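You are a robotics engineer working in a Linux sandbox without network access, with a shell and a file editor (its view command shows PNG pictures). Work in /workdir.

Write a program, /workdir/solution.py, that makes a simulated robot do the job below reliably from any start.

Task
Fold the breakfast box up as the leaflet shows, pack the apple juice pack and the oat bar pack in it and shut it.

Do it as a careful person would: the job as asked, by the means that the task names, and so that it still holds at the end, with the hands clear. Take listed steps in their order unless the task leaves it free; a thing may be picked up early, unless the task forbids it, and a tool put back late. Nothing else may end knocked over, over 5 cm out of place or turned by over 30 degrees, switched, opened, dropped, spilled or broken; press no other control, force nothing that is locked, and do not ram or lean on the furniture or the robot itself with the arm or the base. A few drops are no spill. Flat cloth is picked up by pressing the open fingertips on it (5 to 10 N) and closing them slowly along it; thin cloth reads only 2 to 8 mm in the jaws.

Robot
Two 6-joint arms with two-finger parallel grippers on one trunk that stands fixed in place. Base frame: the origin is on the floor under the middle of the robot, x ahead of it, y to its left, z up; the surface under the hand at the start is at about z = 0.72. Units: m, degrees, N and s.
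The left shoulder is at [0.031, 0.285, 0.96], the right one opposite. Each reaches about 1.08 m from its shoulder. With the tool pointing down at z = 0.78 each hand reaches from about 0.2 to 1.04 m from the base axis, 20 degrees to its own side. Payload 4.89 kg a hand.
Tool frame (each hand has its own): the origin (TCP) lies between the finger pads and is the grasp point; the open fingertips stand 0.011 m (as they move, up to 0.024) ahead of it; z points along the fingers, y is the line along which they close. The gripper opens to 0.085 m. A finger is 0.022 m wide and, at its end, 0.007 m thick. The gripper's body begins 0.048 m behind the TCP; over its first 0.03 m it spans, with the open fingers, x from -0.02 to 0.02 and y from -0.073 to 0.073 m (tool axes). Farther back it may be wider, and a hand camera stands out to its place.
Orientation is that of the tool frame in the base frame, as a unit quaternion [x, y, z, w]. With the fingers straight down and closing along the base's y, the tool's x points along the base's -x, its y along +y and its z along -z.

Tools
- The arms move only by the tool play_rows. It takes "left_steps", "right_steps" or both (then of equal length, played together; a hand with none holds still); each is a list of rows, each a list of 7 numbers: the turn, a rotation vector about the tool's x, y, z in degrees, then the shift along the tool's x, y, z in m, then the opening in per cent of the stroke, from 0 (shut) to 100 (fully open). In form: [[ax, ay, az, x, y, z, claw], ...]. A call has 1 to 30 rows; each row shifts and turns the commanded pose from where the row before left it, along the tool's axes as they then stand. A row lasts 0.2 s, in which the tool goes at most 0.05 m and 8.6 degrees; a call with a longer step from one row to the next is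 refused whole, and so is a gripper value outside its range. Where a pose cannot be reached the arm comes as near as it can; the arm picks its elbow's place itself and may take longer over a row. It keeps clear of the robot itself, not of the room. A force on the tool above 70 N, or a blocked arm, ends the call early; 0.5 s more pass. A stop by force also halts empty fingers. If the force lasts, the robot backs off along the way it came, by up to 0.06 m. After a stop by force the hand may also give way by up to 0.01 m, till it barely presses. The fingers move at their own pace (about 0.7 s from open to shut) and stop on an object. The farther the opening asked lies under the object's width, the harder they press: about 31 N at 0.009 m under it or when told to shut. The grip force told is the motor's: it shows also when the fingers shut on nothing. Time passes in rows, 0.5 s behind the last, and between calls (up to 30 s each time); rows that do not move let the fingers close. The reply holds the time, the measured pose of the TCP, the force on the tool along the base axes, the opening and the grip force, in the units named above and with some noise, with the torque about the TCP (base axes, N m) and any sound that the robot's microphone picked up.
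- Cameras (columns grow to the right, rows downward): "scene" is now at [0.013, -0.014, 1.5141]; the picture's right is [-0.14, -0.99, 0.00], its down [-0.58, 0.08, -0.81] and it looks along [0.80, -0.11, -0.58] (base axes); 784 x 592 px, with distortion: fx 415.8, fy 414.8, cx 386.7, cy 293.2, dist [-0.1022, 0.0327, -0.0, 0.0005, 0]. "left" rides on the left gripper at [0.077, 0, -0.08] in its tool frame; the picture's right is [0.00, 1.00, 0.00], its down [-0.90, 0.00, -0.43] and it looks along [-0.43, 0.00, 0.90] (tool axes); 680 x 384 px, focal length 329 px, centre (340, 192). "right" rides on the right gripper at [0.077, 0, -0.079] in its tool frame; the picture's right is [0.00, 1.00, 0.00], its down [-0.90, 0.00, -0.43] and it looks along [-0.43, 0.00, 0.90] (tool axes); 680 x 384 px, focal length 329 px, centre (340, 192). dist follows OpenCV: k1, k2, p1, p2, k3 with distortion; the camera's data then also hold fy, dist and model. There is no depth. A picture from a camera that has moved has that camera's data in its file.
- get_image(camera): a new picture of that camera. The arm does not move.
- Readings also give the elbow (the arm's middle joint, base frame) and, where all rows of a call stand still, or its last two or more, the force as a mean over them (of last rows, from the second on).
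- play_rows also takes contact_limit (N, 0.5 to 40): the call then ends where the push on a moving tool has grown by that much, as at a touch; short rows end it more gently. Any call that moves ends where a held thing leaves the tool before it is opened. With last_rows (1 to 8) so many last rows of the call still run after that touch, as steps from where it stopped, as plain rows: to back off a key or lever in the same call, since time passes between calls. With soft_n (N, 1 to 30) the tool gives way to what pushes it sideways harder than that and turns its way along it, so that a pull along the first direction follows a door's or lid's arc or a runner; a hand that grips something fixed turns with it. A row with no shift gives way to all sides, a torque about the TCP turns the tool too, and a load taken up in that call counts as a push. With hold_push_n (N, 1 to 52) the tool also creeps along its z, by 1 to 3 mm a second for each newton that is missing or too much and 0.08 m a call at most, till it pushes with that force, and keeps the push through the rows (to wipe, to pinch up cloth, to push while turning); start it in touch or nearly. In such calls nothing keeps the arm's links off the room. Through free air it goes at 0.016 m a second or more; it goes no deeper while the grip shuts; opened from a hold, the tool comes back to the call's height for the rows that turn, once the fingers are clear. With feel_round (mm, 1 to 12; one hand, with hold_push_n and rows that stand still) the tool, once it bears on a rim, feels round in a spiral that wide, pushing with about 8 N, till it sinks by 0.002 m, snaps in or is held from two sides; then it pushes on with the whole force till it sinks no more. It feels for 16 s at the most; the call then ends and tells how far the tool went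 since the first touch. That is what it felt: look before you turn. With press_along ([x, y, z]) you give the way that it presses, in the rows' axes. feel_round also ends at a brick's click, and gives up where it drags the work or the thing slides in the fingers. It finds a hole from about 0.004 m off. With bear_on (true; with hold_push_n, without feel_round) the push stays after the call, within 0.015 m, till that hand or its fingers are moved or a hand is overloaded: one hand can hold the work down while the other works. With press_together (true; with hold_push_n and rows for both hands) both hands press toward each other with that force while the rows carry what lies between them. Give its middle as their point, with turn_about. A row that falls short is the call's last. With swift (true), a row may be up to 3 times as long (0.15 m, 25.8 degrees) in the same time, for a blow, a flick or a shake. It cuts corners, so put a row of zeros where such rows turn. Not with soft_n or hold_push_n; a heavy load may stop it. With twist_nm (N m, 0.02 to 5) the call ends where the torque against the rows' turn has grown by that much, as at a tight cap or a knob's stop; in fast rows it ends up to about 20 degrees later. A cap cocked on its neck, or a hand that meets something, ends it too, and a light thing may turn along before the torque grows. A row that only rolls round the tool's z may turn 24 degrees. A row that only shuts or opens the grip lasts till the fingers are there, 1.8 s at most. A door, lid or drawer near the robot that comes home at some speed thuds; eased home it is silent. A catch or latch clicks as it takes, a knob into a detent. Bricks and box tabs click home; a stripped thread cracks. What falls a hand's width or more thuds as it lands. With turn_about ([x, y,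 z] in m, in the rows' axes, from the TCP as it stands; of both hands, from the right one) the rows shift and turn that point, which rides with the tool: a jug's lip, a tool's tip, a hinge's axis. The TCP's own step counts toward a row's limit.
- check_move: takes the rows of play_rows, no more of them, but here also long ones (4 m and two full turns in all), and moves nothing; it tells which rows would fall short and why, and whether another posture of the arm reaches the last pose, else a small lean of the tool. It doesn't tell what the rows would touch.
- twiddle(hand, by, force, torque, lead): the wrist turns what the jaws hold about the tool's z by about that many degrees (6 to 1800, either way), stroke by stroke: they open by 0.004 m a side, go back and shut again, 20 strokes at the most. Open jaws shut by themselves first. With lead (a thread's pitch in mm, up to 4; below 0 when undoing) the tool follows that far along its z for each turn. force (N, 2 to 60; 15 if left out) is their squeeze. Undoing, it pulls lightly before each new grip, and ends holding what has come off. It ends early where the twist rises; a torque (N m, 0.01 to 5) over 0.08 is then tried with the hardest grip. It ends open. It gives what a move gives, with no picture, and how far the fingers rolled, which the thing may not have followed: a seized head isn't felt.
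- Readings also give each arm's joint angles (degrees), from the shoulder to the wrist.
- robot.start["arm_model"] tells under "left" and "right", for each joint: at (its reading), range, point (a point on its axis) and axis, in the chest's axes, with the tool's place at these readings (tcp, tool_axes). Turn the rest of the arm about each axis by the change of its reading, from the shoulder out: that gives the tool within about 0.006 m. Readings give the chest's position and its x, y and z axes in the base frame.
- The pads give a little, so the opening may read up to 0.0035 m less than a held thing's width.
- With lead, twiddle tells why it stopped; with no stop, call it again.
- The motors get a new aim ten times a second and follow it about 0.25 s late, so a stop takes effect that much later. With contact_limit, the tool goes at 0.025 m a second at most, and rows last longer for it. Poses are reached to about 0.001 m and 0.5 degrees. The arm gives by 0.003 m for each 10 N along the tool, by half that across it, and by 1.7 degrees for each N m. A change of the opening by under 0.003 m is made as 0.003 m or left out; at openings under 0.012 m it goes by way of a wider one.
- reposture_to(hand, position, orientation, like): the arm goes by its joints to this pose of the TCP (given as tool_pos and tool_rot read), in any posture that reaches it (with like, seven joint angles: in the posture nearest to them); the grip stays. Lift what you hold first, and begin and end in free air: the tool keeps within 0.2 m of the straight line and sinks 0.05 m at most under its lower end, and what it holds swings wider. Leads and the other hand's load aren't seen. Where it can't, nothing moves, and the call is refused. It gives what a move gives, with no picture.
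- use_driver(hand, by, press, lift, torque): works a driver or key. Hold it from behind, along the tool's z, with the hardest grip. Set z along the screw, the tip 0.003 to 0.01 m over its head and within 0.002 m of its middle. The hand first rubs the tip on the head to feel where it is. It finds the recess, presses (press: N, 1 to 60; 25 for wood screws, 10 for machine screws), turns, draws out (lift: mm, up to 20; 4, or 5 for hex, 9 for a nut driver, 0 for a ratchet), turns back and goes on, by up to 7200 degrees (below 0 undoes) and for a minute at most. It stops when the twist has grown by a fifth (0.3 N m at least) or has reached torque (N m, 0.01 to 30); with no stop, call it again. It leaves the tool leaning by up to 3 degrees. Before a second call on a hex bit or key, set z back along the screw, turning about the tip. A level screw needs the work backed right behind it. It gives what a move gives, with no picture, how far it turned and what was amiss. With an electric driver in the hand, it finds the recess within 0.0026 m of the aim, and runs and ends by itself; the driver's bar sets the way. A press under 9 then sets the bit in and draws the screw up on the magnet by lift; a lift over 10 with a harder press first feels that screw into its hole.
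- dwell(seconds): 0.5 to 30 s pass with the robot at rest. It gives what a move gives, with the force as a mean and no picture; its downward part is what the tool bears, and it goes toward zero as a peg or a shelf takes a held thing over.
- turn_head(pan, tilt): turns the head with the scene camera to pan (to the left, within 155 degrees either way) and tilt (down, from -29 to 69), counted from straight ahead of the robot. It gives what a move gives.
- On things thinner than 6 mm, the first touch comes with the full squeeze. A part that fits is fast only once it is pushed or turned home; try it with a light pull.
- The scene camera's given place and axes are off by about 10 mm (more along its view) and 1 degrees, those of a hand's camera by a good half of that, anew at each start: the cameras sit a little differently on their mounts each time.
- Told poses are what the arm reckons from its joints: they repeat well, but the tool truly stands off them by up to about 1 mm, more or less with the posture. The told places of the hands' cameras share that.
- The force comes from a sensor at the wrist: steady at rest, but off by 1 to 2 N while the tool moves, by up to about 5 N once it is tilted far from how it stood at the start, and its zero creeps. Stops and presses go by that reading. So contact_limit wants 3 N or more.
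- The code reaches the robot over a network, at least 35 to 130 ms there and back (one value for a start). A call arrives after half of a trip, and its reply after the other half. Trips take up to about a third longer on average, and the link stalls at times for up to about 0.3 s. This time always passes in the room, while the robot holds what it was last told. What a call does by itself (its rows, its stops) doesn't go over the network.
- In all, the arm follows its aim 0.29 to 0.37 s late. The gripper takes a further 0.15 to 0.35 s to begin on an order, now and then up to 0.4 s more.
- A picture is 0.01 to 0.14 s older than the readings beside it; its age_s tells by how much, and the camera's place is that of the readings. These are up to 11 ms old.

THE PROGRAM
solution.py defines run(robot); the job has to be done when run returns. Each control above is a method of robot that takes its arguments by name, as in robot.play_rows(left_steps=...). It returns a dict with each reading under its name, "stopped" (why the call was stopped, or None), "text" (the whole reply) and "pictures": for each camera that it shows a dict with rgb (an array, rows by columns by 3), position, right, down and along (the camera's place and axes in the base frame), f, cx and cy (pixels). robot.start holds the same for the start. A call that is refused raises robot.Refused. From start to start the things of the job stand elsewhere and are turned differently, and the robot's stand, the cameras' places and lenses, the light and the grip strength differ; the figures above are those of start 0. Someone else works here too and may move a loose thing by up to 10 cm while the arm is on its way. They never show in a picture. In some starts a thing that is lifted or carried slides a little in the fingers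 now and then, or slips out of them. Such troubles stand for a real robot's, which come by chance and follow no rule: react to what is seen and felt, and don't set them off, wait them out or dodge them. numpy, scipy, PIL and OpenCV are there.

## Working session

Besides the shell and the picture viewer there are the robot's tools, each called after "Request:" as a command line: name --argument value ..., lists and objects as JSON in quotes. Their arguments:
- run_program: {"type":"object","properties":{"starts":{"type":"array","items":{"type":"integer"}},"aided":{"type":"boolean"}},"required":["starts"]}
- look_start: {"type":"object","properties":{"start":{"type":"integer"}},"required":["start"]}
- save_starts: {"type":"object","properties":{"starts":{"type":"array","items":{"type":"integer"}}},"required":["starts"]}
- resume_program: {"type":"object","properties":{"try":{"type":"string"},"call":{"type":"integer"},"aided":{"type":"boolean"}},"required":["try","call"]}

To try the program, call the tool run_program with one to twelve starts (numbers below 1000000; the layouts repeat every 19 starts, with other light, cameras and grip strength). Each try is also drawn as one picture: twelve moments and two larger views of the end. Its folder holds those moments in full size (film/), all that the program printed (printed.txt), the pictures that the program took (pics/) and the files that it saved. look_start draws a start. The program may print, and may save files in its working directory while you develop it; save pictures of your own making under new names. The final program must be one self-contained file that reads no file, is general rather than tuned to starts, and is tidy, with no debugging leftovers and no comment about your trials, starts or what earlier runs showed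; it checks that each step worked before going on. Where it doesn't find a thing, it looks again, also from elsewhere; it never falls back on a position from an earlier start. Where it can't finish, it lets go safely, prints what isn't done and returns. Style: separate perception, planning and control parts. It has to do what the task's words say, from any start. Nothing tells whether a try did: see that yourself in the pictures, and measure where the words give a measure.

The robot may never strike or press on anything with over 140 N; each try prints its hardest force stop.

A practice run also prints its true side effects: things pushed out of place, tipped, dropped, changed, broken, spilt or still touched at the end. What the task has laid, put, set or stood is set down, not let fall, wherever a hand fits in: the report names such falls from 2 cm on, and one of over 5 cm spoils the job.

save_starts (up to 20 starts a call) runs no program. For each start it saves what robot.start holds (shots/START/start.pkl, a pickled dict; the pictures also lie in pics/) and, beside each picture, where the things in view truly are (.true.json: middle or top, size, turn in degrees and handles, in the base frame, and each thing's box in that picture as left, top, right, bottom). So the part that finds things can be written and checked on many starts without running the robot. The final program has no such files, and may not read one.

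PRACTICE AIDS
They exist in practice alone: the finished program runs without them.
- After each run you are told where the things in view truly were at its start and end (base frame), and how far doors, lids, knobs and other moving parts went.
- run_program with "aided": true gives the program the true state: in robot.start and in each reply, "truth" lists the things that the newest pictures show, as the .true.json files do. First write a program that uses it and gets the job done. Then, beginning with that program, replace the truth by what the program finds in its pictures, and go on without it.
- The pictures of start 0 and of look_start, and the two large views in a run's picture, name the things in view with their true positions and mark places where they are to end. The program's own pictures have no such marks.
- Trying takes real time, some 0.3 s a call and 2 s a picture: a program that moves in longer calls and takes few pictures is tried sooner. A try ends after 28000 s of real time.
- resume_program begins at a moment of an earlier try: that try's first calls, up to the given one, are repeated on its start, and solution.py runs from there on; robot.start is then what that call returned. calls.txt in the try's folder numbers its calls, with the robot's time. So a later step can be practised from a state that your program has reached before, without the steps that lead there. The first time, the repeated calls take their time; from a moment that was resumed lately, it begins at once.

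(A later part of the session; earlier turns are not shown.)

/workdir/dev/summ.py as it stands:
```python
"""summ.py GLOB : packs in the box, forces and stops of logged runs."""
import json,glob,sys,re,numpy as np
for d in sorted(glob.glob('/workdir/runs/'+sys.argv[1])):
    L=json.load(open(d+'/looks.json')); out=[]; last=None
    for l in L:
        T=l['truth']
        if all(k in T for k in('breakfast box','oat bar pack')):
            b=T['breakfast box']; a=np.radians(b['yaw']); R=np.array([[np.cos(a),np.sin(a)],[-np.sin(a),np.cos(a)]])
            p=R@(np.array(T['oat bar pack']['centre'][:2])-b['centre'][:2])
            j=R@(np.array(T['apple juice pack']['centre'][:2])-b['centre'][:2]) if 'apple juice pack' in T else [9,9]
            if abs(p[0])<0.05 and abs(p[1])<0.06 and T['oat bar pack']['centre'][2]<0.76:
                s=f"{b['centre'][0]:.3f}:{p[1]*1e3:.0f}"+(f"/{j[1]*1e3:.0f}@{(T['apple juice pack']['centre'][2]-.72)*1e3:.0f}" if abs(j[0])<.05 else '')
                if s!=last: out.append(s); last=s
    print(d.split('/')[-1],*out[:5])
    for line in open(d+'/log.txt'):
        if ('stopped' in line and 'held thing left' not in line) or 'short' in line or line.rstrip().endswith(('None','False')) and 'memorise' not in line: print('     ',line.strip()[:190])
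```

Request:
run_program --starts '[310,311,312,313,314,315,316,324]' --aided true

```text
start 310: the program ran to its end; ended at 593 s after 407 calls; force stops 0; side effects: none; picture: runs/075_start310/film.png
truly, at the start (base frame, m): breakfast box middle [0.628, 0.075, 0.721], turned -93.0 degrees; apple juice pack middle [0.676, 0.404, 0.736], turned 17.0 degrees; breakfast box inside top [0.632, 0.074, 0.723], turned -93.0 degrees; oat bar pack middle [0.888, -0.26, 0.729], turned -136.0 degrees; green hopper middle [0.64, 0.515, 0.767], turned -83.0 degrees; breakfast box left inner wall middle [0.64, 0.277, 0.721], turned to 0.0 degrees (shut 90.0, open 0.0); hopper lid middle [0.535, 0.5, 0.733], turned -80.0 degrees; breakfast box left wall top middle [0.638, 0.24, 0.721], turned to 0.0 degrees (shut 90.0, open 0.0); breakfast box right inner wall middle [0.615, -0.128, 0.721], turned to 0.0 degrees (shut 90.0, open 0.0); breakfast box right wall top middle [0.618, -0.091, 0.721], turned to 0.0 degrees (shut 90.0, open 0.0); chute middle [0.63, 0.62, 0.762], turned -85.0 degrees; breakfast box right back ear middle [0.713, -0.047, 0.721], turned to 0.0 degrees (shut 90.0, open 0.0); breakfast box left outer wall middle [0.636, 0.202, 0.721], turned to -0.0 degrees (shut 90.0, open 0.0); breakfast box right outer wall middle [0.62, -0.053, 0.721], turned to -0.0 degrees (shut 90.0, open 0.0); breakfast box left front ear middle [0.543, 0.196, 0.721], turned to -0.0 degrees (shut 90.0, open 0.0); paddle wheel middle [0.531, 0.603, 0.738], turned 8.0 degrees
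truly, at the end (base frame, m): hopper lid middle [0.535, 0.5, 0.733], turned -80.0 degrees; green hopper middle [0.64, 0.515, 0.767], turned -83.0 degrees; paddle wheel middle [0.531, 0.603, 0.738], turned 8.0 degrees; breakfast box right wall top middle [0.556, -0.093, 0.79], turned to 93.6 degrees (shut 90.0, open 0.0); breakfast box left wall top middle [0.556, 0.087, 0.79], turned to 93.6 degrees (shut 90.0, open 0.0); chute middle [0.63, 0.62, 0.762], turned -85.0 degrees; breakfast box right outer wall middle [0.556, -0.097, 0.756], turned to 89.6 degrees (shut 90.0, open 0.0); breakfast box left outer wall middle [0.556, 0.09, 0.756], turned to 89.6 degrees (shut 90.0, open 0.0); breakfast box right lid wing middle [0.557, -0.085, 0.762], turned to 90.2 degrees (shut 90.0, open 0.0); breakfast box right inner wall middle [0.556, -0.09, 0.756], turned to 85.8 degrees (shut 90.0, open 0.0); breakfast box left inner wall middle [0.556, 0.083, 0.756], turned to 85.8 degrees (shut 90.0, open 0.0); breakfast box left lid wing middle [0.557, 0.078, 0.762], turned to 90.6 degrees (shut 90.0, open 0.0); breakfast box lid middle [0.556, -0.003, 0.788], turned to 91.2 degrees (shut 90.0, open 0.0); breakfast box front wall middle [0.496, -0.003, 0.756], turned to 89.3 degrees (shut 90.0, open 0.0)
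truly, parts that move: breakfast box left inner wall turns from 90 (shut) to 0 (open) degrees: 0 at the start, 0 to 109.7 on the way, 85.8 at the end; breakfast box left wall top turns from 90 (shut) to 0 (open) degrees: 0 at the start, 0 to 99.1 on the way, 93.6 at the end; breakfast box right inner wall turns from 90 (shut) to 0 (open) degrees: 0 at the start, 0 to 107.5 on the way, 85.8 at the end; breakfast box right wall top turns from 90 (shut) to 0 (open) degrees: 0 at the start, 0 to 99.3 on the way, 93.6 at the end; breakfast box right back ear turns from 90 (shut) to 0 (open) degrees: 0 at the start, -65.2 to 146.5 on the way, 89.5 at the end; breakfast box left outer wall turns from 90 (shut) to 0 (open) degrees: -0 at the start, -0 to 90.4 on the way, 89.6 at the end; breakfast box right outer wall turns from 90 (shut) to 0 (open) degrees: -0 at the start, -0 to 90.3 on the way, 89.6 at the end; breakfast box left front ear turns from 90 (shut) to 0 (open) degrees: -0 at the start, -69.3 to 152.9 on the way, 89.5 at the end
The box is folded, packed and shut.

start 311: the program ran to its end; ended at 620 s after 420 calls; force stops 0; side effects: none; picture: runs/075_start311/film.png
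truly, at the start (base frame, m): breakfast box middle [0.634, -0.075, 0.721], turned -66.0 degrees; apple juice pack middle [0.888, 0.182, 0.736], turned 40.0 degrees; breakfast box inside top [0.638, -0.073, 0.723], turned -66.0 degrees; oat bar pack middle [0.827, -0.408, 0.729], turned 159.0 degrees; breakfast box right front ear middle [0.597, -0.218, 0.721], turned to -0.0 degrees (shut 90.0, open 0.0); breakfast box left inner wall middle [0.551, 0.111, 0.721], turned to 0.0 degrees (shut 90.0, open 0.0); breakfast box left wall top middle [0.566, 0.077, 0.721], turned to 0.0 degrees (shut 90.0, open 0.0); breakfast box left back ear middle [0.671, 0.069, 0.721], turned to 0.0 degrees (shut 90.0, open 0.0); breakfast box left outer wall middle [0.582, 0.042, 0.721], turned to -0.0 degrees (shut 90.0, open 0.0); breakfast box right inner wall middle [0.717, -0.26, 0.721], turned to 0.0 degrees (shut 90.0, open 0.0); breakfast box right wall top middle [0.702, -0.226, 0.721], turned to 0.0 degrees (shut 90.0, open 0.0); breakfast box left lid wing middle [0.76, 0.099, 0.721], turned to 0.0 degrees (shut 90.0, open 0.0); breakfast box right outer wall middle [0.686, -0.192, 0.721], turned to -0.0 degrees (shut 90.0, open 0.0); breakfast box front wall middle [0.549, -0.113, 0.721], turned to 0.0 degrees (shut 90.0, open 0.0); breakfast box left front ear middle [0.502, -0.006, 0.721], turned to -0.0 degrees (shut 90.0, open 0.0); breakfast box back wall middle [0.72, -0.036, 0.721], turned to -0.0 degrees (shut 90.0, open 0.0)
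truly, at the end (base frame, m): hopper lid middle [0.585, 0.4, 0.733], turned -80.0 degrees; paddle wheel middle [0.581, 0.503, 0.738], turned 8.0 degrees; green hopper middle [0.69, 0.415, 0.767], turned -83.0 degrees; chute middle [0.68, 0.52, 0.762], turned -85.0 degrees; breakfast box right wall top middle [0.587, -0.093, 0.79], turned to 93.5 degrees (shut 90.0, open 0.0); breakfast box left wall top middle [0.588, 0.087, 0.79], turned to 93.3 degrees (shut 90.0, open 0.0); breakfast box right outer wall middle [0.587, -0.097, 0.756], turned to 89.6 degrees (shut 90.0, open 0.0); breakfast box right inner wall middle [0.587, -0.089, 0.756], turned to 85.9 degrees (shut 90.0, open 0.0); breakfast box right lid wing middle [0.588, -0.085, 0.762], turned to 90.6 degrees (shut 90.0, open 0.0); breakfast box left outer wall middle [0.588, 0.09, 0.756], turned to 89.6 degrees (shut 90.0, open 0.0); breakfast box left inner wall middle [0.588, 0.083, 0.756], turned to 86.1 degrees (shut 90.0, open 0.0); breakfast box left lid wing middle [0.59, 0.079, 0.762], turned to 90.4 degrees (shut 90.0, open 0.0); breakfast box lid middle [0.588, -0.003, 0.788], turned to 91.2 degrees (shut 90.0, open 0.0); breakfast box front wall middle [0.528, -0.003, 0.756], turned to 89.3 degrees (shut 90.0, open 0.0)
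truly, parts that move: breakfast box right front ear turns from 90 (shut) to 0 (open) degrees: -0 at the start, -70.3 to 155.1 on the way, 89.5 at the end; breakfast box left inner wall turns from 90 (shut) to 0 (open) degrees: 0 at the start, 0 to 113.9 on the way, 86.1 at the end; breakfast box left wall top turns from 90 (shut) to 0 (open) degrees: 0 at the start, 0 to 94.6 on the way, 93.3 at the end; breakfast box left back ear turns from 90 (shut) to 0 (open) degrees: 0 at the start, -72 to 150.5 on the way, 89.5 at the end; breakfast box left outer wall turns from 90 (shut) to 0 (open) degrees: -0 at the start, -0 to 90.1 on the way, 89.6 at the end; breakfast box right inner wall turns from 90 (shut) to 0 (open) degrees: 0 at the start, 0 to 110.2 on the way, 85.9 at the end; breakfast box right wall top turns from 90 (shut) to 0 (open) degrees: 0 at the start, 0 to 99.1 on the way, 93.5 at the end; breakfast box left lid wing turns from 90 (shut) to 0 (open) degrees: 0 at the start, 0 to 154.7 on the way, 90.4 at the end
The box is folded, packed and shut.

start 312: the program ran to its end; ended at 562 s after 400 calls; force stops 0; side effects: none; picture: runs/075_start312/film.png
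truly, at the start (base frame, m): breakfast box middle [0.635, 0.081, 0.721], turned -78.0 degrees; apple juice pack middle [0.915, 0.263, 0.736], turned 177.0 degrees; breakfast box inside top [0.639, 0.082, 0.723], turned -78.0 degrees; oat bar pack middle [0.94, -0.204, 0.729], turned 28.0 degrees; breakfast box right inner wall middle [0.677, -0.118, 0.721], turned to 0.0 degrees (shut 90.0, open 0.0); breakfast box left inner wall middle [0.594, 0.28, 0.721], turned to 0.0 degrees (shut 90.0, open 0.0); breakfast box left wall top middle [0.602, 0.243, 0.721], turned to 0.0 degrees (shut 90.0, open 0.0); breakfast box right wall top middle [0.669, -0.081, 0.721], turned to 0.0 degrees (shut 90.0, open 0.0); breakfast box left outer wall middle [0.609, 0.206, 0.721], turned to -0.0 degrees (shut 90.0, open 0.0); breakfast box right outer wall middle [0.661, -0.044, 0.721], turned to -0.0 degrees (shut 90.0, open 0.0); breakfast box left back ear middle [0.702, 0.214, 0.721], turned to 0.0 degrees (shut 90.0, open 0.0); breakfast box left front ear middle [0.521, 0.176, 0.721], turned to -0.0 degrees (shut 90.0, open 0.0); breakfast box right back ear middle [0.749, -0.014, 0.721], turned to 0.0 degrees (shut 90.0, open 0.0); breakfast box right front ear middle [0.569, -0.052, 0.721], turned to -0.0 degrees (shut 90.0, open 0.0); green hopper middle [0.69, 0.515, 0.767], turned -83.0 degrees; breakfast box left lid wing middle [0.795, 0.224, 0.721], turned to 0.0 degrees (shut 90.0, open 0.0)
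truly, at the end (base frame, m): hopper lid middle [0.585, 0.5, 0.733], turned -80.0 degrees; green hopper middle [0.69, 0.515, 0.767], turned -83.0 degrees; paddle wheel middle [0.581, 0.603, 0.738], turned 8.0 degrees; breakfast box right wall top middle [0.576, -0.093, 0.79], turned to 93.7 degrees (shut 90.0, open 0.0); breakfast box left wall top middle [0.577, 0.087, 0.79], turned to 93.1 degrees (shut 90.0, open 0.0); breakfast box right outer wall middle [0.576, -0.096, 0.756], turned to 89.6 degrees (shut 90.0, open 0.0); breakfast box left outer wall middle [0.577, 0.091, 0.756], turned to 89.6 degrees (shut 90.0, open 0.0); breakfast box right lid wing middle [0.578, -0.085, 0.762], turned to 89.8 degrees (shut 90.0, open 0.0); breakfast box right inner wall middle [0.576, -0.089, 0.756], turned to 85.7 degrees (shut 90.0, open 0.0); breakfast box left lid wing middle [0.579, 0.079, 0.762], turned to 90.1 degrees (shut 90.0, open 0.0); breakfast box left inner wall middle [0.577, 0.084, 0.756], turned to 86.3 degrees (shut 90.0, open 0.0); chute middle [0.68, 0.62, 0.762], turned -85.0 degrees; breakfast box lid middle [0.577, -0.003, 0.788], turned to 91.2 degrees (shut 90.0, open 0.0); breakfast box front wall middle [0.517, -0.002, 0.756], turned to 89.3 degrees (shut 90.0, open 0.0)
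truly, parts that move: breakfast box right inner wall turns from 90 (shut) to 0 (open) degrees: 0 at the start, 0 to 106.4 on the way, 85.7 at the end; breakfast box left inner wall turns from 90 (shut) to 0 (open) degrees: 0 at the start, 0 to 106.8 on the way, 86.3 at the end; breakfast box left wall top turns from 90 (shut) to 0 (open) degrees: 0 at the start, 0 to 99 on the way, 93.1 at the end; breakfast box right wall top turns from 90 (shut) to 0 (open) degrees: 0 at the start, 0 to 99.2 on the way, 93.7 at the end; breakfast box left outer wall turns from 90 (shut) to 0 (open) degrees: -0 at the start, -0 to 90.4 on the way, 89.6 at the end; breakfast box right outer wall turns from 90 (shut) to 0 (open) degrees: -0 at the start, -0 to 90.3 on the way, 89.6 at the end; breakfast box left back ear turns from 90 (shut) to 0 (open) degrees: 0 at the start, -70.1 to 150 on the way, 89.5 at the end; breakfast box left front ear turns from 90 (shut) to 0 (open) degrees: -0 at the start, -69.5 to 153.9 on the way, 89.5 at the end
The box is folded, packed and shut.

start 313: the program ran to its end; ended at 668 s after 450 calls; force stops 0; side effects: none; picture: runs/075_start313/film.png
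truly, at the start (base frame, m): breakfast box middle [0.641, -0.095, 0.721], turned -82.0 degrees; apple juice pack middle [0.801, 0.161, 0.736], turned -72.0 degrees; breakfast box inside top [0.645, -0.095, 0.723], turned -82.0 degrees; oat bar pack middle [0.872, -0.292, 0.729], turned -58.0 degrees; green hopper middle [0.69, 0.365, 0.767], turned -83.0 degrees; breakfast box right front ear middle [0.567, -0.224, 0.721], turned to -0.0 degrees (shut 90.0, open 0.0); breakfast box left inner wall middle [0.611, 0.105, 0.721], turned to 0.0 degrees (shut 90.0, open 0.0); breakfast box right wall top middle [0.665, -0.259, 0.721], turned to 0.0 degrees (shut 90.0, open 0.0); breakfast box right outer wall middle [0.66, -0.222, 0.721], turned to -0.0 degrees (shut 90.0, open 0.0); breakfast box right inner wall middle [0.671, -0.296, 0.721], turned to 0.0 degrees (shut 90.0, open 0.0); hopper lid middle [0.585, 0.35, 0.733], turned -80.0 degrees; breakfast box left wall top middle [0.616, 0.069, 0.721], turned to 0.0 degrees (shut 90.0, open 0.0); breakfast box front wall middle [0.549, -0.109, 0.721], turned to 0.0 degrees (shut 90.0, open 0.0); breakfast box left back ear middle [0.715, 0.033, 0.721], turned to 0.0 degrees (shut 90.0, open 0.0); breakfast box left outer wall middle [0.622, 0.031, 0.721], turned to -0.0 degrees (shut 90.0, open 0.0); chute middle [0.68, 0.47, 0.762], turned -85.0 degrees
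truly, at the end (base frame, m): paddle wheel middle [0.581, 0.453, 0.738], turned 8.0 degrees; hopper lid middle [0.585, 0.35, 0.733], turned -80.0 degrees; green hopper middle [0.69, 0.365, 0.767], turned -83.0 degrees; chute middle [0.68, 0.47, 0.762], turned -85.0 degrees; breakfast box right wall top middle [0.589, -0.092, 0.791], turned to 89.7 degrees (shut 90.0, open 0.0); breakfast box left wall top middle [0.587, 0.088, 0.79], turned to 91.4 degrees (shut 90.0, open 0.0); breakfast box right outer wall middle [0.589, -0.095, 0.756], turned to 89.6 degrees (shut 90.0, open 0.0); breakfast box left outer wall middle [0.587, 0.092, 0.756], turned to 89.6 degrees (shut 90.0, open 0.0); breakfast box right lid wing middle [0.59, -0.084, 0.762], turned to 89.2 degrees (shut 90.0, open 0.0); breakfast box right inner wall middle [0.589, -0.088, 0.757], turned to 89.7 degrees (shut 90.0, open 0.0); breakfast box left inner wall middle [0.587, 0.084, 0.756], turned to 88.0 degrees (shut 90.0, open 0.0); breakfast box left lid wing middle [0.588, 0.08, 0.762], turned to 91.2 degrees (shut 90.0, open 0.0); breakfast box lid middle [0.588, -0.002, 0.788], turned to 91.2 degrees (shut 90.0, open 0.0); breakfast box front wall middle [0.529, -0.002, 0.756], turned to 89.3 degrees (shut 90.0, open 0.0)
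truly, parts that move: breakfast box right front ear turns from 90 (shut) to 0 (open) degrees: -0 at the start, -69.1 to 152 on the way, 89.5 at the end; breakfast box left inner wall turns from 90 (shut) to 0 (open) degrees: 0 at the start, 0 to 110.2 on the way, 88 at the end; breakfast box right wall top turns from 90 (shut) to 0 (open) degrees: 0 at the start, 0 to 99.2 on the way, 89.7 at the end; breakfast box right outer wall turns from 90 (shut) to 0 (open) degrees: -0 at the start, -0 to 90.3 on the way, 89.6 at the end; breakfast box right inner wall turns from 90 (shut) to 0 (open) degrees: 0 at the start, 0 to 110.6 on the way, 89.7 at the end; breakfast box left wall top turns from 90 (shut) to 0 (open) degrees: 0 at the start, 0 to 99.3 on the way, 91.4 at the end; breakfast box front wall turns from 90 (shut) to 0 (open) degrees: 0 at the start, 0 to 158.4 on the way, 89.3 at the end; breakfast box left back ear turns from 90 (shut) to 0 (open) degrees: 0 at the start, -70.1 to 149.6 on the way, 89.5 at the end
The box is folded, packed and shut.

start 314: the program ran to its end; ended at 785 s after 526 calls; force stops 0; side effects: none; picture: runs/075_start314/film.png
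truly, at the start (base frame, m): breakfast box middle [0.715, 0.031, 0.721], turned -89.0 degrees; apple juice pack middle [0.733, 0.367, 0.736], turned -44.0 degrees; breakfast box inside top [0.719, 0.031, 0.723], turned -89.0 degrees; oat bar pack middle [0.674, -0.266, 0.729], turned 162.0 degrees; breakfast box left inner wall middle [0.713, 0.234, 0.721], turned to 0.0 degrees (shut 90.0, open 0.0); breakfast box left front ear middle [0.622, 0.146, 0.721], turned to -0.0 degrees (shut 90.0, open 0.0); breakfast box left wall top middle [0.713, 0.196, 0.721], turned to 0.0 degrees (shut 90.0, open 0.0); hopper lid middle [0.635, 0.5, 0.733], turned -80.0 degrees; breakfast box left outer wall middle [0.714, 0.159, 0.721], turned to -0.0 degrees (shut 90.0, open 0.0); green hopper middle [0.74, 0.515, 0.767], turned -83.0 degrees; breakfast box right front ear middle [0.625, -0.087, 0.721], turned to -0.0 degrees (shut 90.0, open 0.0); breakfast box left back ear middle [0.806, 0.148, 0.721], turned to 0.0 degrees (shut 90.0, open 0.0); breakfast box front wall middle [0.622, 0.029, 0.721], turned to 0.0 degrees (shut 90.0, open 0.0); breakfast box right wall top middle [0.717, -0.135, 0.721], turned to 0.0 degrees (shut 90.0, open 0.0); breakfast box right inner wall middle [0.718, -0.173, 0.721], turned to 0.0 degrees (shut 90.0, open 0.0); breakfast box right outer wall middle [0.717, -0.097, 0.721], turned to -0.0 degrees (shut 90.0, open 0.0)
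truly, at the end (base frame, m): hopper lid middle [0.635, 0.5, 0.733], turned -80.0 degrees; paddle wheel middle [0.631, 0.603, 0.738], turned 8.0 degrees; green hopper middle [0.74, 0.515, 0.767], turned -83.0 degrees; breakfast box right wall top middle [0.636, -0.094, 0.79], turned to 93.7 degrees (shut 90.0, open 0.0); breakfast box left wall top middle [0.64, 0.086, 0.791], turned to 87.8 degrees (shut 90.0, open 0.0); breakfast box left front ear middle [0.607, 0.087, 0.755], turned to 89.5 degrees (shut 90.0, open 0.0); breakfast box right outer wall middle [0.636, -0.098, 0.756], turned to 89.6 degrees (shut 90.0, open 0.0); breakfast box right inner wall middle [0.636, -0.09, 0.756], turned to 85.7 degrees (shut 90.0, open 0.0); breakfast box right lid wing middle [0.638, -0.086, 0.762], turned to 90.2 degrees (shut 90.0, open 0.0); breakfast box left outer wall middle [0.64, 0.089, 0.756], turned to 89.6 degrees (shut 90.0, open 0.0); breakfast box left inner wall middle [0.64, 0.082, 0.757], turned to 91.6 degrees (shut 90.0, open 0.0); breakfast box left lid wing middle [0.641, 0.078, 0.762], turned to 90.1 degrees (shut 90.0, open 0.0); chute middle [0.73, 0.62, 0.762], turned -85.0 degrees
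truly, parts that move: breakfast box left inner wall turns from 90 (shut) to 0 (open) degrees: 0 at the start, 0 to 122.7 on the way, 91.6 at the end; breakfast box left front ear turns from 90 (shut) to 0 (open) degrees: -0 at the start, -68.3 to 152.2 on the way, 89.5 at the end; breakfast box left wall top turns from 90 (shut) to 0 (open) degrees: 0 at the start, 0 to 89 on the way, 87.8 at the end; breakfast box left outer wall turns from 90 (shut) to 0 (open) degrees: -0 at the start, -0 to 90.4 on the way, 89.6 at the end; breakfast box right front ear turns from 90 (shut) to 0 (open) degrees: -0 at the start, -68.3 to 155.2 on the way, 89.5 at the end; breakfast box left back ear turns from 90 (shut) to 0 (open) degrees: 0 at the start, -14.4 to 144.1 on the way, 89.5 at the end; breakfast box front wall turns from 90 (shut) to 0 (open) degrees: 0 at the start, 0 to 158.1 on the way, 89.3 at the end; breakfast box right wall top turns from 90 (shut) to 0 (open) degrees: 0 at the start, 0 to 99.2 on the way, 93.7 at the end
The box is folded, packed and shut.

start 315: the program ran to its end; ended at 712 s after 504 calls; force stops 0; side effects: none; picture: runs/075_start315/film.png
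truly, at the start (base frame, m): breakfast box middle [0.64, -0.018, 0.721], turned -122.0 degrees; apple juice pack middle [0.656, 0.258, 0.736], turned 59.0 degrees; breakfast box inside top [0.643, -0.02, 0.723], turned -122.0 degrees; oat bar pack middle [0.642, -0.334, 0.729], turned -102.0 degrees; green hopper middle [0.64, 0.365, 0.767], turned -83.0 degrees; breakfast box left front ear middle [0.624, 0.13, 0.721], turned to -0.0 degrees (shut 90.0, open 0.0); breakfast box left wall top middle [0.728, 0.122, 0.721], turned to 0.0 degrees (shut 90.0, open 0.0); breakfast box left inner wall middle [0.748, 0.154, 0.721], turned to 0.0 degrees (shut 90.0, open 0.0); breakfast box left outer wall middle [0.708, 0.09, 0.721], turned to -0.0 degrees (shut 90.0, open 0.0); hopper lid middle [0.535, 0.35, 0.733], turned -80.0 degrees; breakfast box front wall middle [0.561, 0.032, 0.721], turned to 0.0 degrees (shut 90.0, open 0.0); breakfast box right inner wall middle [0.532, -0.19, 0.721], turned to 0.0 degrees (shut 90.0, open 0.0); breakfast box left back ear middle [0.78, 0.031, 0.721], turned to 0.0 degrees (shut 90.0, open 0.0); breakfast box right back ear middle [0.656, -0.165, 0.721], turned to 0.0 degrees (shut 90.0, open 0.0); breakfast box right wall top middle [0.551, -0.158, 0.721], turned to 0.0 degrees (shut 90.0, open 0.0); breakfast box right lid wing middle [0.739, -0.208, 0.721], turned to 0.0 degrees (shut 90.0, open 0.0)
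truly, at the end (base frame, m): paddle wheel middle [0.531, 0.453, 0.738], turned 8.0 degrees; hopper lid middle [0.535, 0.35, 0.733], turned -80.0 degrees; green hopper middle [0.64, 0.365, 0.767], turned -83.0 degrees; chute middle [0.63, 0.47, 0.762], turned -85.0 degrees; breakfast box right wall top middle [0.554, -0.092, 0.79], turned to 92.7 degrees (shut 90.0, open 0.0); breakfast box left wall top middle [0.557, 0.089, 0.79], turned to 93.6 degrees (shut 90.0, open 0.0); breakfast box right outer wall middle [0.554, -0.095, 0.756], turned to 89.6 degrees (shut 90.0, open 0.0); breakfast box left outer wall middle [0.557, 0.092, 0.756], turned to 89.6 degrees (shut 90.0, open 0.0); breakfast box right lid wing middle [0.555, -0.084, 0.763], turned to 89.1 degrees (shut 90.0, open 0.0); breakfast box right inner wall middle [0.554, -0.088, 0.756], turned to 86.7 degrees (shut 90.0, open 0.0); breakfast box left lid wing middle [0.558, 0.081, 0.763], turned to 89.7 degrees (shut 90.0, open 0.0); breakfast box left inner wall middle [0.557, 0.085, 0.756], turned to 85.8 degrees (shut 90.0, open 0.0); dispenser stand middle [0.697, 0.65, 0.772], turned -90.0 degrees; breakfast box lid middle [0.556, -0.001, 0.789], turned to 90.7 degrees (shut 90.0, open 0.0); breakfast box front wall middle [0.496, 0.0, 0.756], turned to 89.2 degrees (shut 90.0, open 0.0)
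truly, parts that move: breakfast box left front ear turns from 90 (shut) to 0 (open) degrees: -0 at the start, -70.9 to 153.6 on the way, 89.5 at the end; breakfast box left wall top turns from 90 (shut) to 0 (open) degrees: 0 at the start, 0 to 99.2 on the way, 93.6 at the end; breakfast box left inner wall turns from 90 (shut) to 0 (open) degrees: 0 at the start, 0 to 109.8 on the way, 85.8 at the end; breakfast box left outer wall turns from 90 (shut) to 0 (open) degrees: -0 at the start, -0 to 90.3 on the way, 89.6 at the end; breakfast box front wall turns from 90 (shut) to 0 (open) degrees: 0 at the start, 0 to 159 on the way, 89.2 at the end; breakfast box right inner wall turns from 90 (shut) to 0 (open) degrees: 0 at the start, 0 to 109.6 on the way, 86.7 at the end; breakfast box left back ear turns from 90 (shut) to 0 (open) degrees: 0 at the start, -70 to 149.4 on the way, 89.5 at the end; breakfast box right back ear turns from 90 (shut) to 0 (open) degrees: 0 at the start, -63.8 to 146.3 on the way, 89.5 at the end
Once more packing the apple juice: the apple juice pack is not in the box.
The box is folded, packed and shut.

start 316: the program ran to its end; ended at 655 s after 446 calls; force stops 0; side effects: none; picture: runs/075_start316/film.png
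truly, at the start (base frame, m): breakfast box middle [0.563, -0.037, 0.721], turned -101.0 degrees; apple juice pack middle [0.744, 0.159, 0.736], turned 26.0 degrees; breakfast box inside top [0.567, -0.037, 0.723], turned -101.0 degrees; oat bar pack middle [0.686, -0.304, 0.729], turned -50.0 degrees; breakfast box left inner wall middle [0.602, 0.163, 0.721], turned to 0.0 degrees (shut 90.0, open 0.0); breakfast box left wall top middle [0.595, 0.126, 0.721], turned to 0.0 degrees (shut 90.0, open 0.0); breakfast box left outer wall middle [0.588, 0.089, 0.721], turned to -0.0 degrees (shut 90.0, open 0.0); breakfast box left back ear middle [0.676, 0.06, 0.721], turned to 0.0 degrees (shut 90.0, open 0.0); green hopper middle [0.64, 0.415, 0.767], turned -83.0 degrees; breakfast box left lid wing middle [0.766, 0.034, 0.721], turned to 0.0 degrees (shut 90.0, open 0.0); breakfast box left front ear middle [0.495, 0.095, 0.721], turned to -0.0 degrees (shut 90.0, open 0.0); breakfast box right lid wing middle [0.725, -0.178, 0.721], turned to 0.0 degrees (shut 90.0, open 0.0); hopper lid middle [0.535, 0.4, 0.733], turned -80.0 degrees; breakfast box right back ear middle [0.631, -0.168, 0.721], turned to 0.0 degrees (shut 90.0, open 0.0); breakfast box right inner wall middle [0.524, -0.236, 0.721], turned to 0.0 degrees (shut 90.0, open 0.0); breakfast box back wall middle [0.655, -0.055, 0.721], turned to -0.0 degrees (shut 90.0, open 0.0)
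truly, at the end (base frame, m): hopper lid middle [0.535, 0.4, 0.733], turned -80.0 degrees; green hopper middle [0.64, 0.415, 0.767], turned -83.0 degrees; paddle wheel middle [0.531, 0.503, 0.738], turned 8.0 degrees; chute middle [0.63, 0.52, 0.762], turned -85.0 degrees; breakfast box left wall top middle [0.554, 0.09, 0.79], turned to 93.3 degrees (shut 90.0, open 0.0); breakfast box right wall top middle [0.553, -0.09, 0.79], turned to 93.7 degrees (shut 90.0, open 0.0); breakfast box left outer wall middle [0.554, 0.093, 0.756], turned to 89.6 degrees (shut 90.0, open 0.0); breakfast box right outer wall middle [0.553, -0.094, 0.756], turned to 89.6 degrees (shut 90.0, open 0.0); breakfast box left inner wall middle [0.554, 0.086, 0.756], turned to 86.1 degrees (shut 90.0, open 0.0); breakfast box left lid wing middle [0.555, 0.082, 0.762], turned to 90.8 degrees (shut 90.0, open 0.0); breakfast box right lid wing middle [0.554, -0.082, 0.762], turned to 89.3 degrees (shut 90.0, open 0.0); breakfast box right inner wall middle [0.553, -0.086, 0.756], turned to 85.7 degrees (shut 90.0, open 0.0); breakfast box lid middle [0.554, 0.0, 0.788], turned to 91.2 degrees (shut 90.0, open 0.0); breakfast box front wall middle [0.494, 0.0, 0.756], turned to 89.3 degrees (shut 90.0, open 0.0); breakfast box tuck flap middle [0.497, 0.0, 0.755], turned to 88.4 degrees (shut 90.0, open 0.0)
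truly, parts that move: breakfast box left inner wall turns from 90 (shut) to 0 (open) degrees: 0 at the start, 0 to 109.4 on the way, 86.1 at the end; breakfast box left wall top turns from 90 (shut) to 0 (open) degrees: 0 at the start, 0 to 99.3 on the way, 93.3 at the end; breakfast box left outer wall turns from 90 (shut) to 0 (open) degrees: -0 at the start, -0 to 90.4 on the way, 89.6 at the end; breakfast box left back ear turns from 90 (shut) to 0 (open) degrees: 0 at the start, -70.7 to 150.6 on the way, 89.5 at the end; breakfast box left lid wing turns from 90 (shut) to 0 (open) degrees: 0 at the start, 0 to 155.7 on the way, 90.8 at the end; breakfast box left front ear turns from 90 (shut) to 0 (open) degrees: -0 at the start, -71.6 to 152.9 on the way, 89.5 at the end; breakfast box right lid wing turns from 90 (shut) to 0 (open) degrees: 0 at the start, 0 to 154.2 on the way, 89.3 at the end; breakfast box right back ear turns from 90 (shut) to 0 (open) degrees: 0 at the start, -63.6 to 147.1 on the way, 89.5 at the end
The box is folded, packed and shut.

start 324: the program ran to its end; ended at 703 s after 481 calls; force stops 0; side effects: none; picture: runs/075_start324/film.png
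truly, at the start (base frame, m): breakfast box middle [0.774, -0.029, 0.721], turned 152.0 degrees; apple juice pack middle [0.794, 0.243, 0.736], turned 140.0 degrees; breakfast box inside top [0.772, -0.033, 0.723], turned 152.0 degrees; oat bar pack middle [0.883, -0.341, 0.729], turned 172.0 degrees; green hopper middle [0.74, 0.415, 0.767], turned -83.0 degrees; hopper lid middle [0.635, 0.4, 0.733], turned -80.0 degrees; breakfast box tuck flap middle [0.645, -0.271, 0.721], turned to -0.0 degrees (shut 90.0, open 0.0); breakfast box right lid wing middle [0.592, -0.142, 0.721], turned to 0.0 degrees (shut 90.0, open 0.0); breakfast box lid middle [0.687, -0.193, 0.721], turned to -0.0 degrees (shut 90.0, open 0.0); chute middle [0.73, 0.52, 0.762], turned -85.0 degrees; paddle wheel middle [0.631, 0.503, 0.738], turned 8.0 degrees; breakfast box right front ear middle [0.715, 0.107, 0.721], turned to -0.0 degrees (shut 90.0, open 0.0); breakfast box left lid wing middle [0.781, -0.244, 0.721], turned to 0.0 degrees (shut 90.0, open 0.0); breakfast box back wall middle [0.73, -0.112, 0.721], turned to -0.0 degrees (shut 90.0, open 0.0); breakfast box right back ear middle [0.628, -0.056, 0.721], turned to 0.0 degrees (shut 90.0, open 0.0); breakfast box right inner wall middle [0.595, 0.067, 0.721], turned to 0.0 degrees (shut 90.0, open 0.0)
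truly, at the end (base frame, m): hopper lid middle [0.635, 0.4, 0.733], turned -80.0 degrees; paddle wheel middle [0.631, 0.503, 0.738], turned 8.0 degrees; green hopper middle [0.74, 0.415, 0.767], turned -83.0 degrees; chute middle [0.73, 0.52, 0.762], turned -85.0 degrees; breakfast box right wall top middle [0.64, -0.092, 0.79], turned to 93.7 degrees (shut 90.0, open 0.0); breakfast box left wall top middle [0.641, 0.089, 0.791], turned to 86.2 degrees (shut 90.0, open 0.0); breakfast box right outer wall middle [0.64, -0.095, 0.756], turned to 89.6 degrees (shut 90.0, open 0.0); breakfast box left outer wall middle [0.641, 0.092, 0.756], turned to 89.6 degrees (shut 90.0, open 0.0); breakfast box right lid wing middle [0.641, -0.084, 0.762], turned to 89.2 degrees (shut 90.0, open 0.0); breakfast box right inner wall middle [0.64, -0.088, 0.756], turned to 85.7 degrees (shut 90.0, open 0.0); breakfast box left inner wall middle [0.641, 0.085, 0.757], turned to 93.2 degrees (shut 90.0, open 0.0); breakfast box left lid wing middle [0.642, 0.08, 0.762], turned to 91.1 degrees (shut 90.0, open 0.0)
truly, parts that move: breakfast box tuck flap turns from 90 (shut) to 0 (open) degrees: -0 at the start, -0.1 to 105.1 on the way, 88.4 at the end; breakfast box right lid wing turns from 90 (shut) to 0 (open) degrees: 0 at the start, 0 to 154.8 on the way, 89.2 at the end; breakfast box lid turns from 90 (shut) to 0 (open) degrees: -0 at the start, -65.1 to 91.2 on the way, 91.2 at the end; breakfast box right front ear turns from 90 (shut) to 0 (open) degrees: -0 at the start, -71.4 to 152.3 on the way, 89.5 at the end; breakfast box left lid wing turns from 90 (shut) to 0 (open) degrees: 0 at the start, 0 to 155.8 on the way, 91.1 at the end; breakfast box back wall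 turns from 90 (shut) to 0 (open) degrees: -0 at the start, -0.8 to 158.3 on the way, 91.1 at the end; breakfast box right back ear turns from 90 (shut) to 0 (open) degrees: 0 at the start, -62.4 to 147.4 on the way, 89.5 at the end; breakfast box right inner wall turns from 90 (shut) to 0 (open) degrees: 0 at the start, 0 to 99.6 on the way, 85.7 at the end
The box is folded, packed and shut.
```

```bash
cd /workdir && python3 dev/summ.py "075*"
```

```text
075_start310 0.539:-0 0.554:39 0.554:39/-15@113 0.554:39/-15@114 0.554:39/-17@19
      419 #45 find_pack pack_bar None
      423 #46 find_pack find_in_box None
075_start311 0.574:-0 0.588:38 0.588:38/-15@110 0.588:38/-16@19 0.588:38/-17@19
      440 #46 find_pack pack_bar None
      445 #47 find_pack find_in_box None
075_start312 0.573:1 0.573:1/-16@112 0.573:1/-6@37 0.574:-0/-7@37 0.575:0/-7@37
075_start313 0.572:-1 0.587:38 0.587:38/-16@115 0.587:38/-17@19 0.587:39/-17@19
      488 #53 find_pack pack_bar None
      492 #54 find_pack find_in_box None
075_start314 0.623:0 0.638:38 0.638:38/-15@112 0.638:38/-18@19 0.637:38/-18@19
      555 #56 find_pack pack_bar None
      560 #57 find_pack find_in_box None
      603 #65 sees_held pick_up False
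075_start315 0.539:-0 0.553:39 0.553:39/-16@115 0.554:38/-18@19 0.554:39/-18@19
      476 #54 find_pack pack_bar None
      481 #55 find_pack find_in_box None
      525 #66 sees_held still_carries False
      525 #67 find_pack put_in_box None
075_start316 0.539:0 0.553:39 0.553:39/-15@113 0.553:39/-18@19 0.554:38/-19@19
      475 #53 find_pack pack_bar None
      479 #54 find_pack find_in_box None
075_start324 0.623:1 0.638:39 0.638:39/-13@116 0.638:39/-12@116 0.639:38/-16@19
      515 #58 find_pack pack_bar None
      520 #59 find_pack find_in_box None
```

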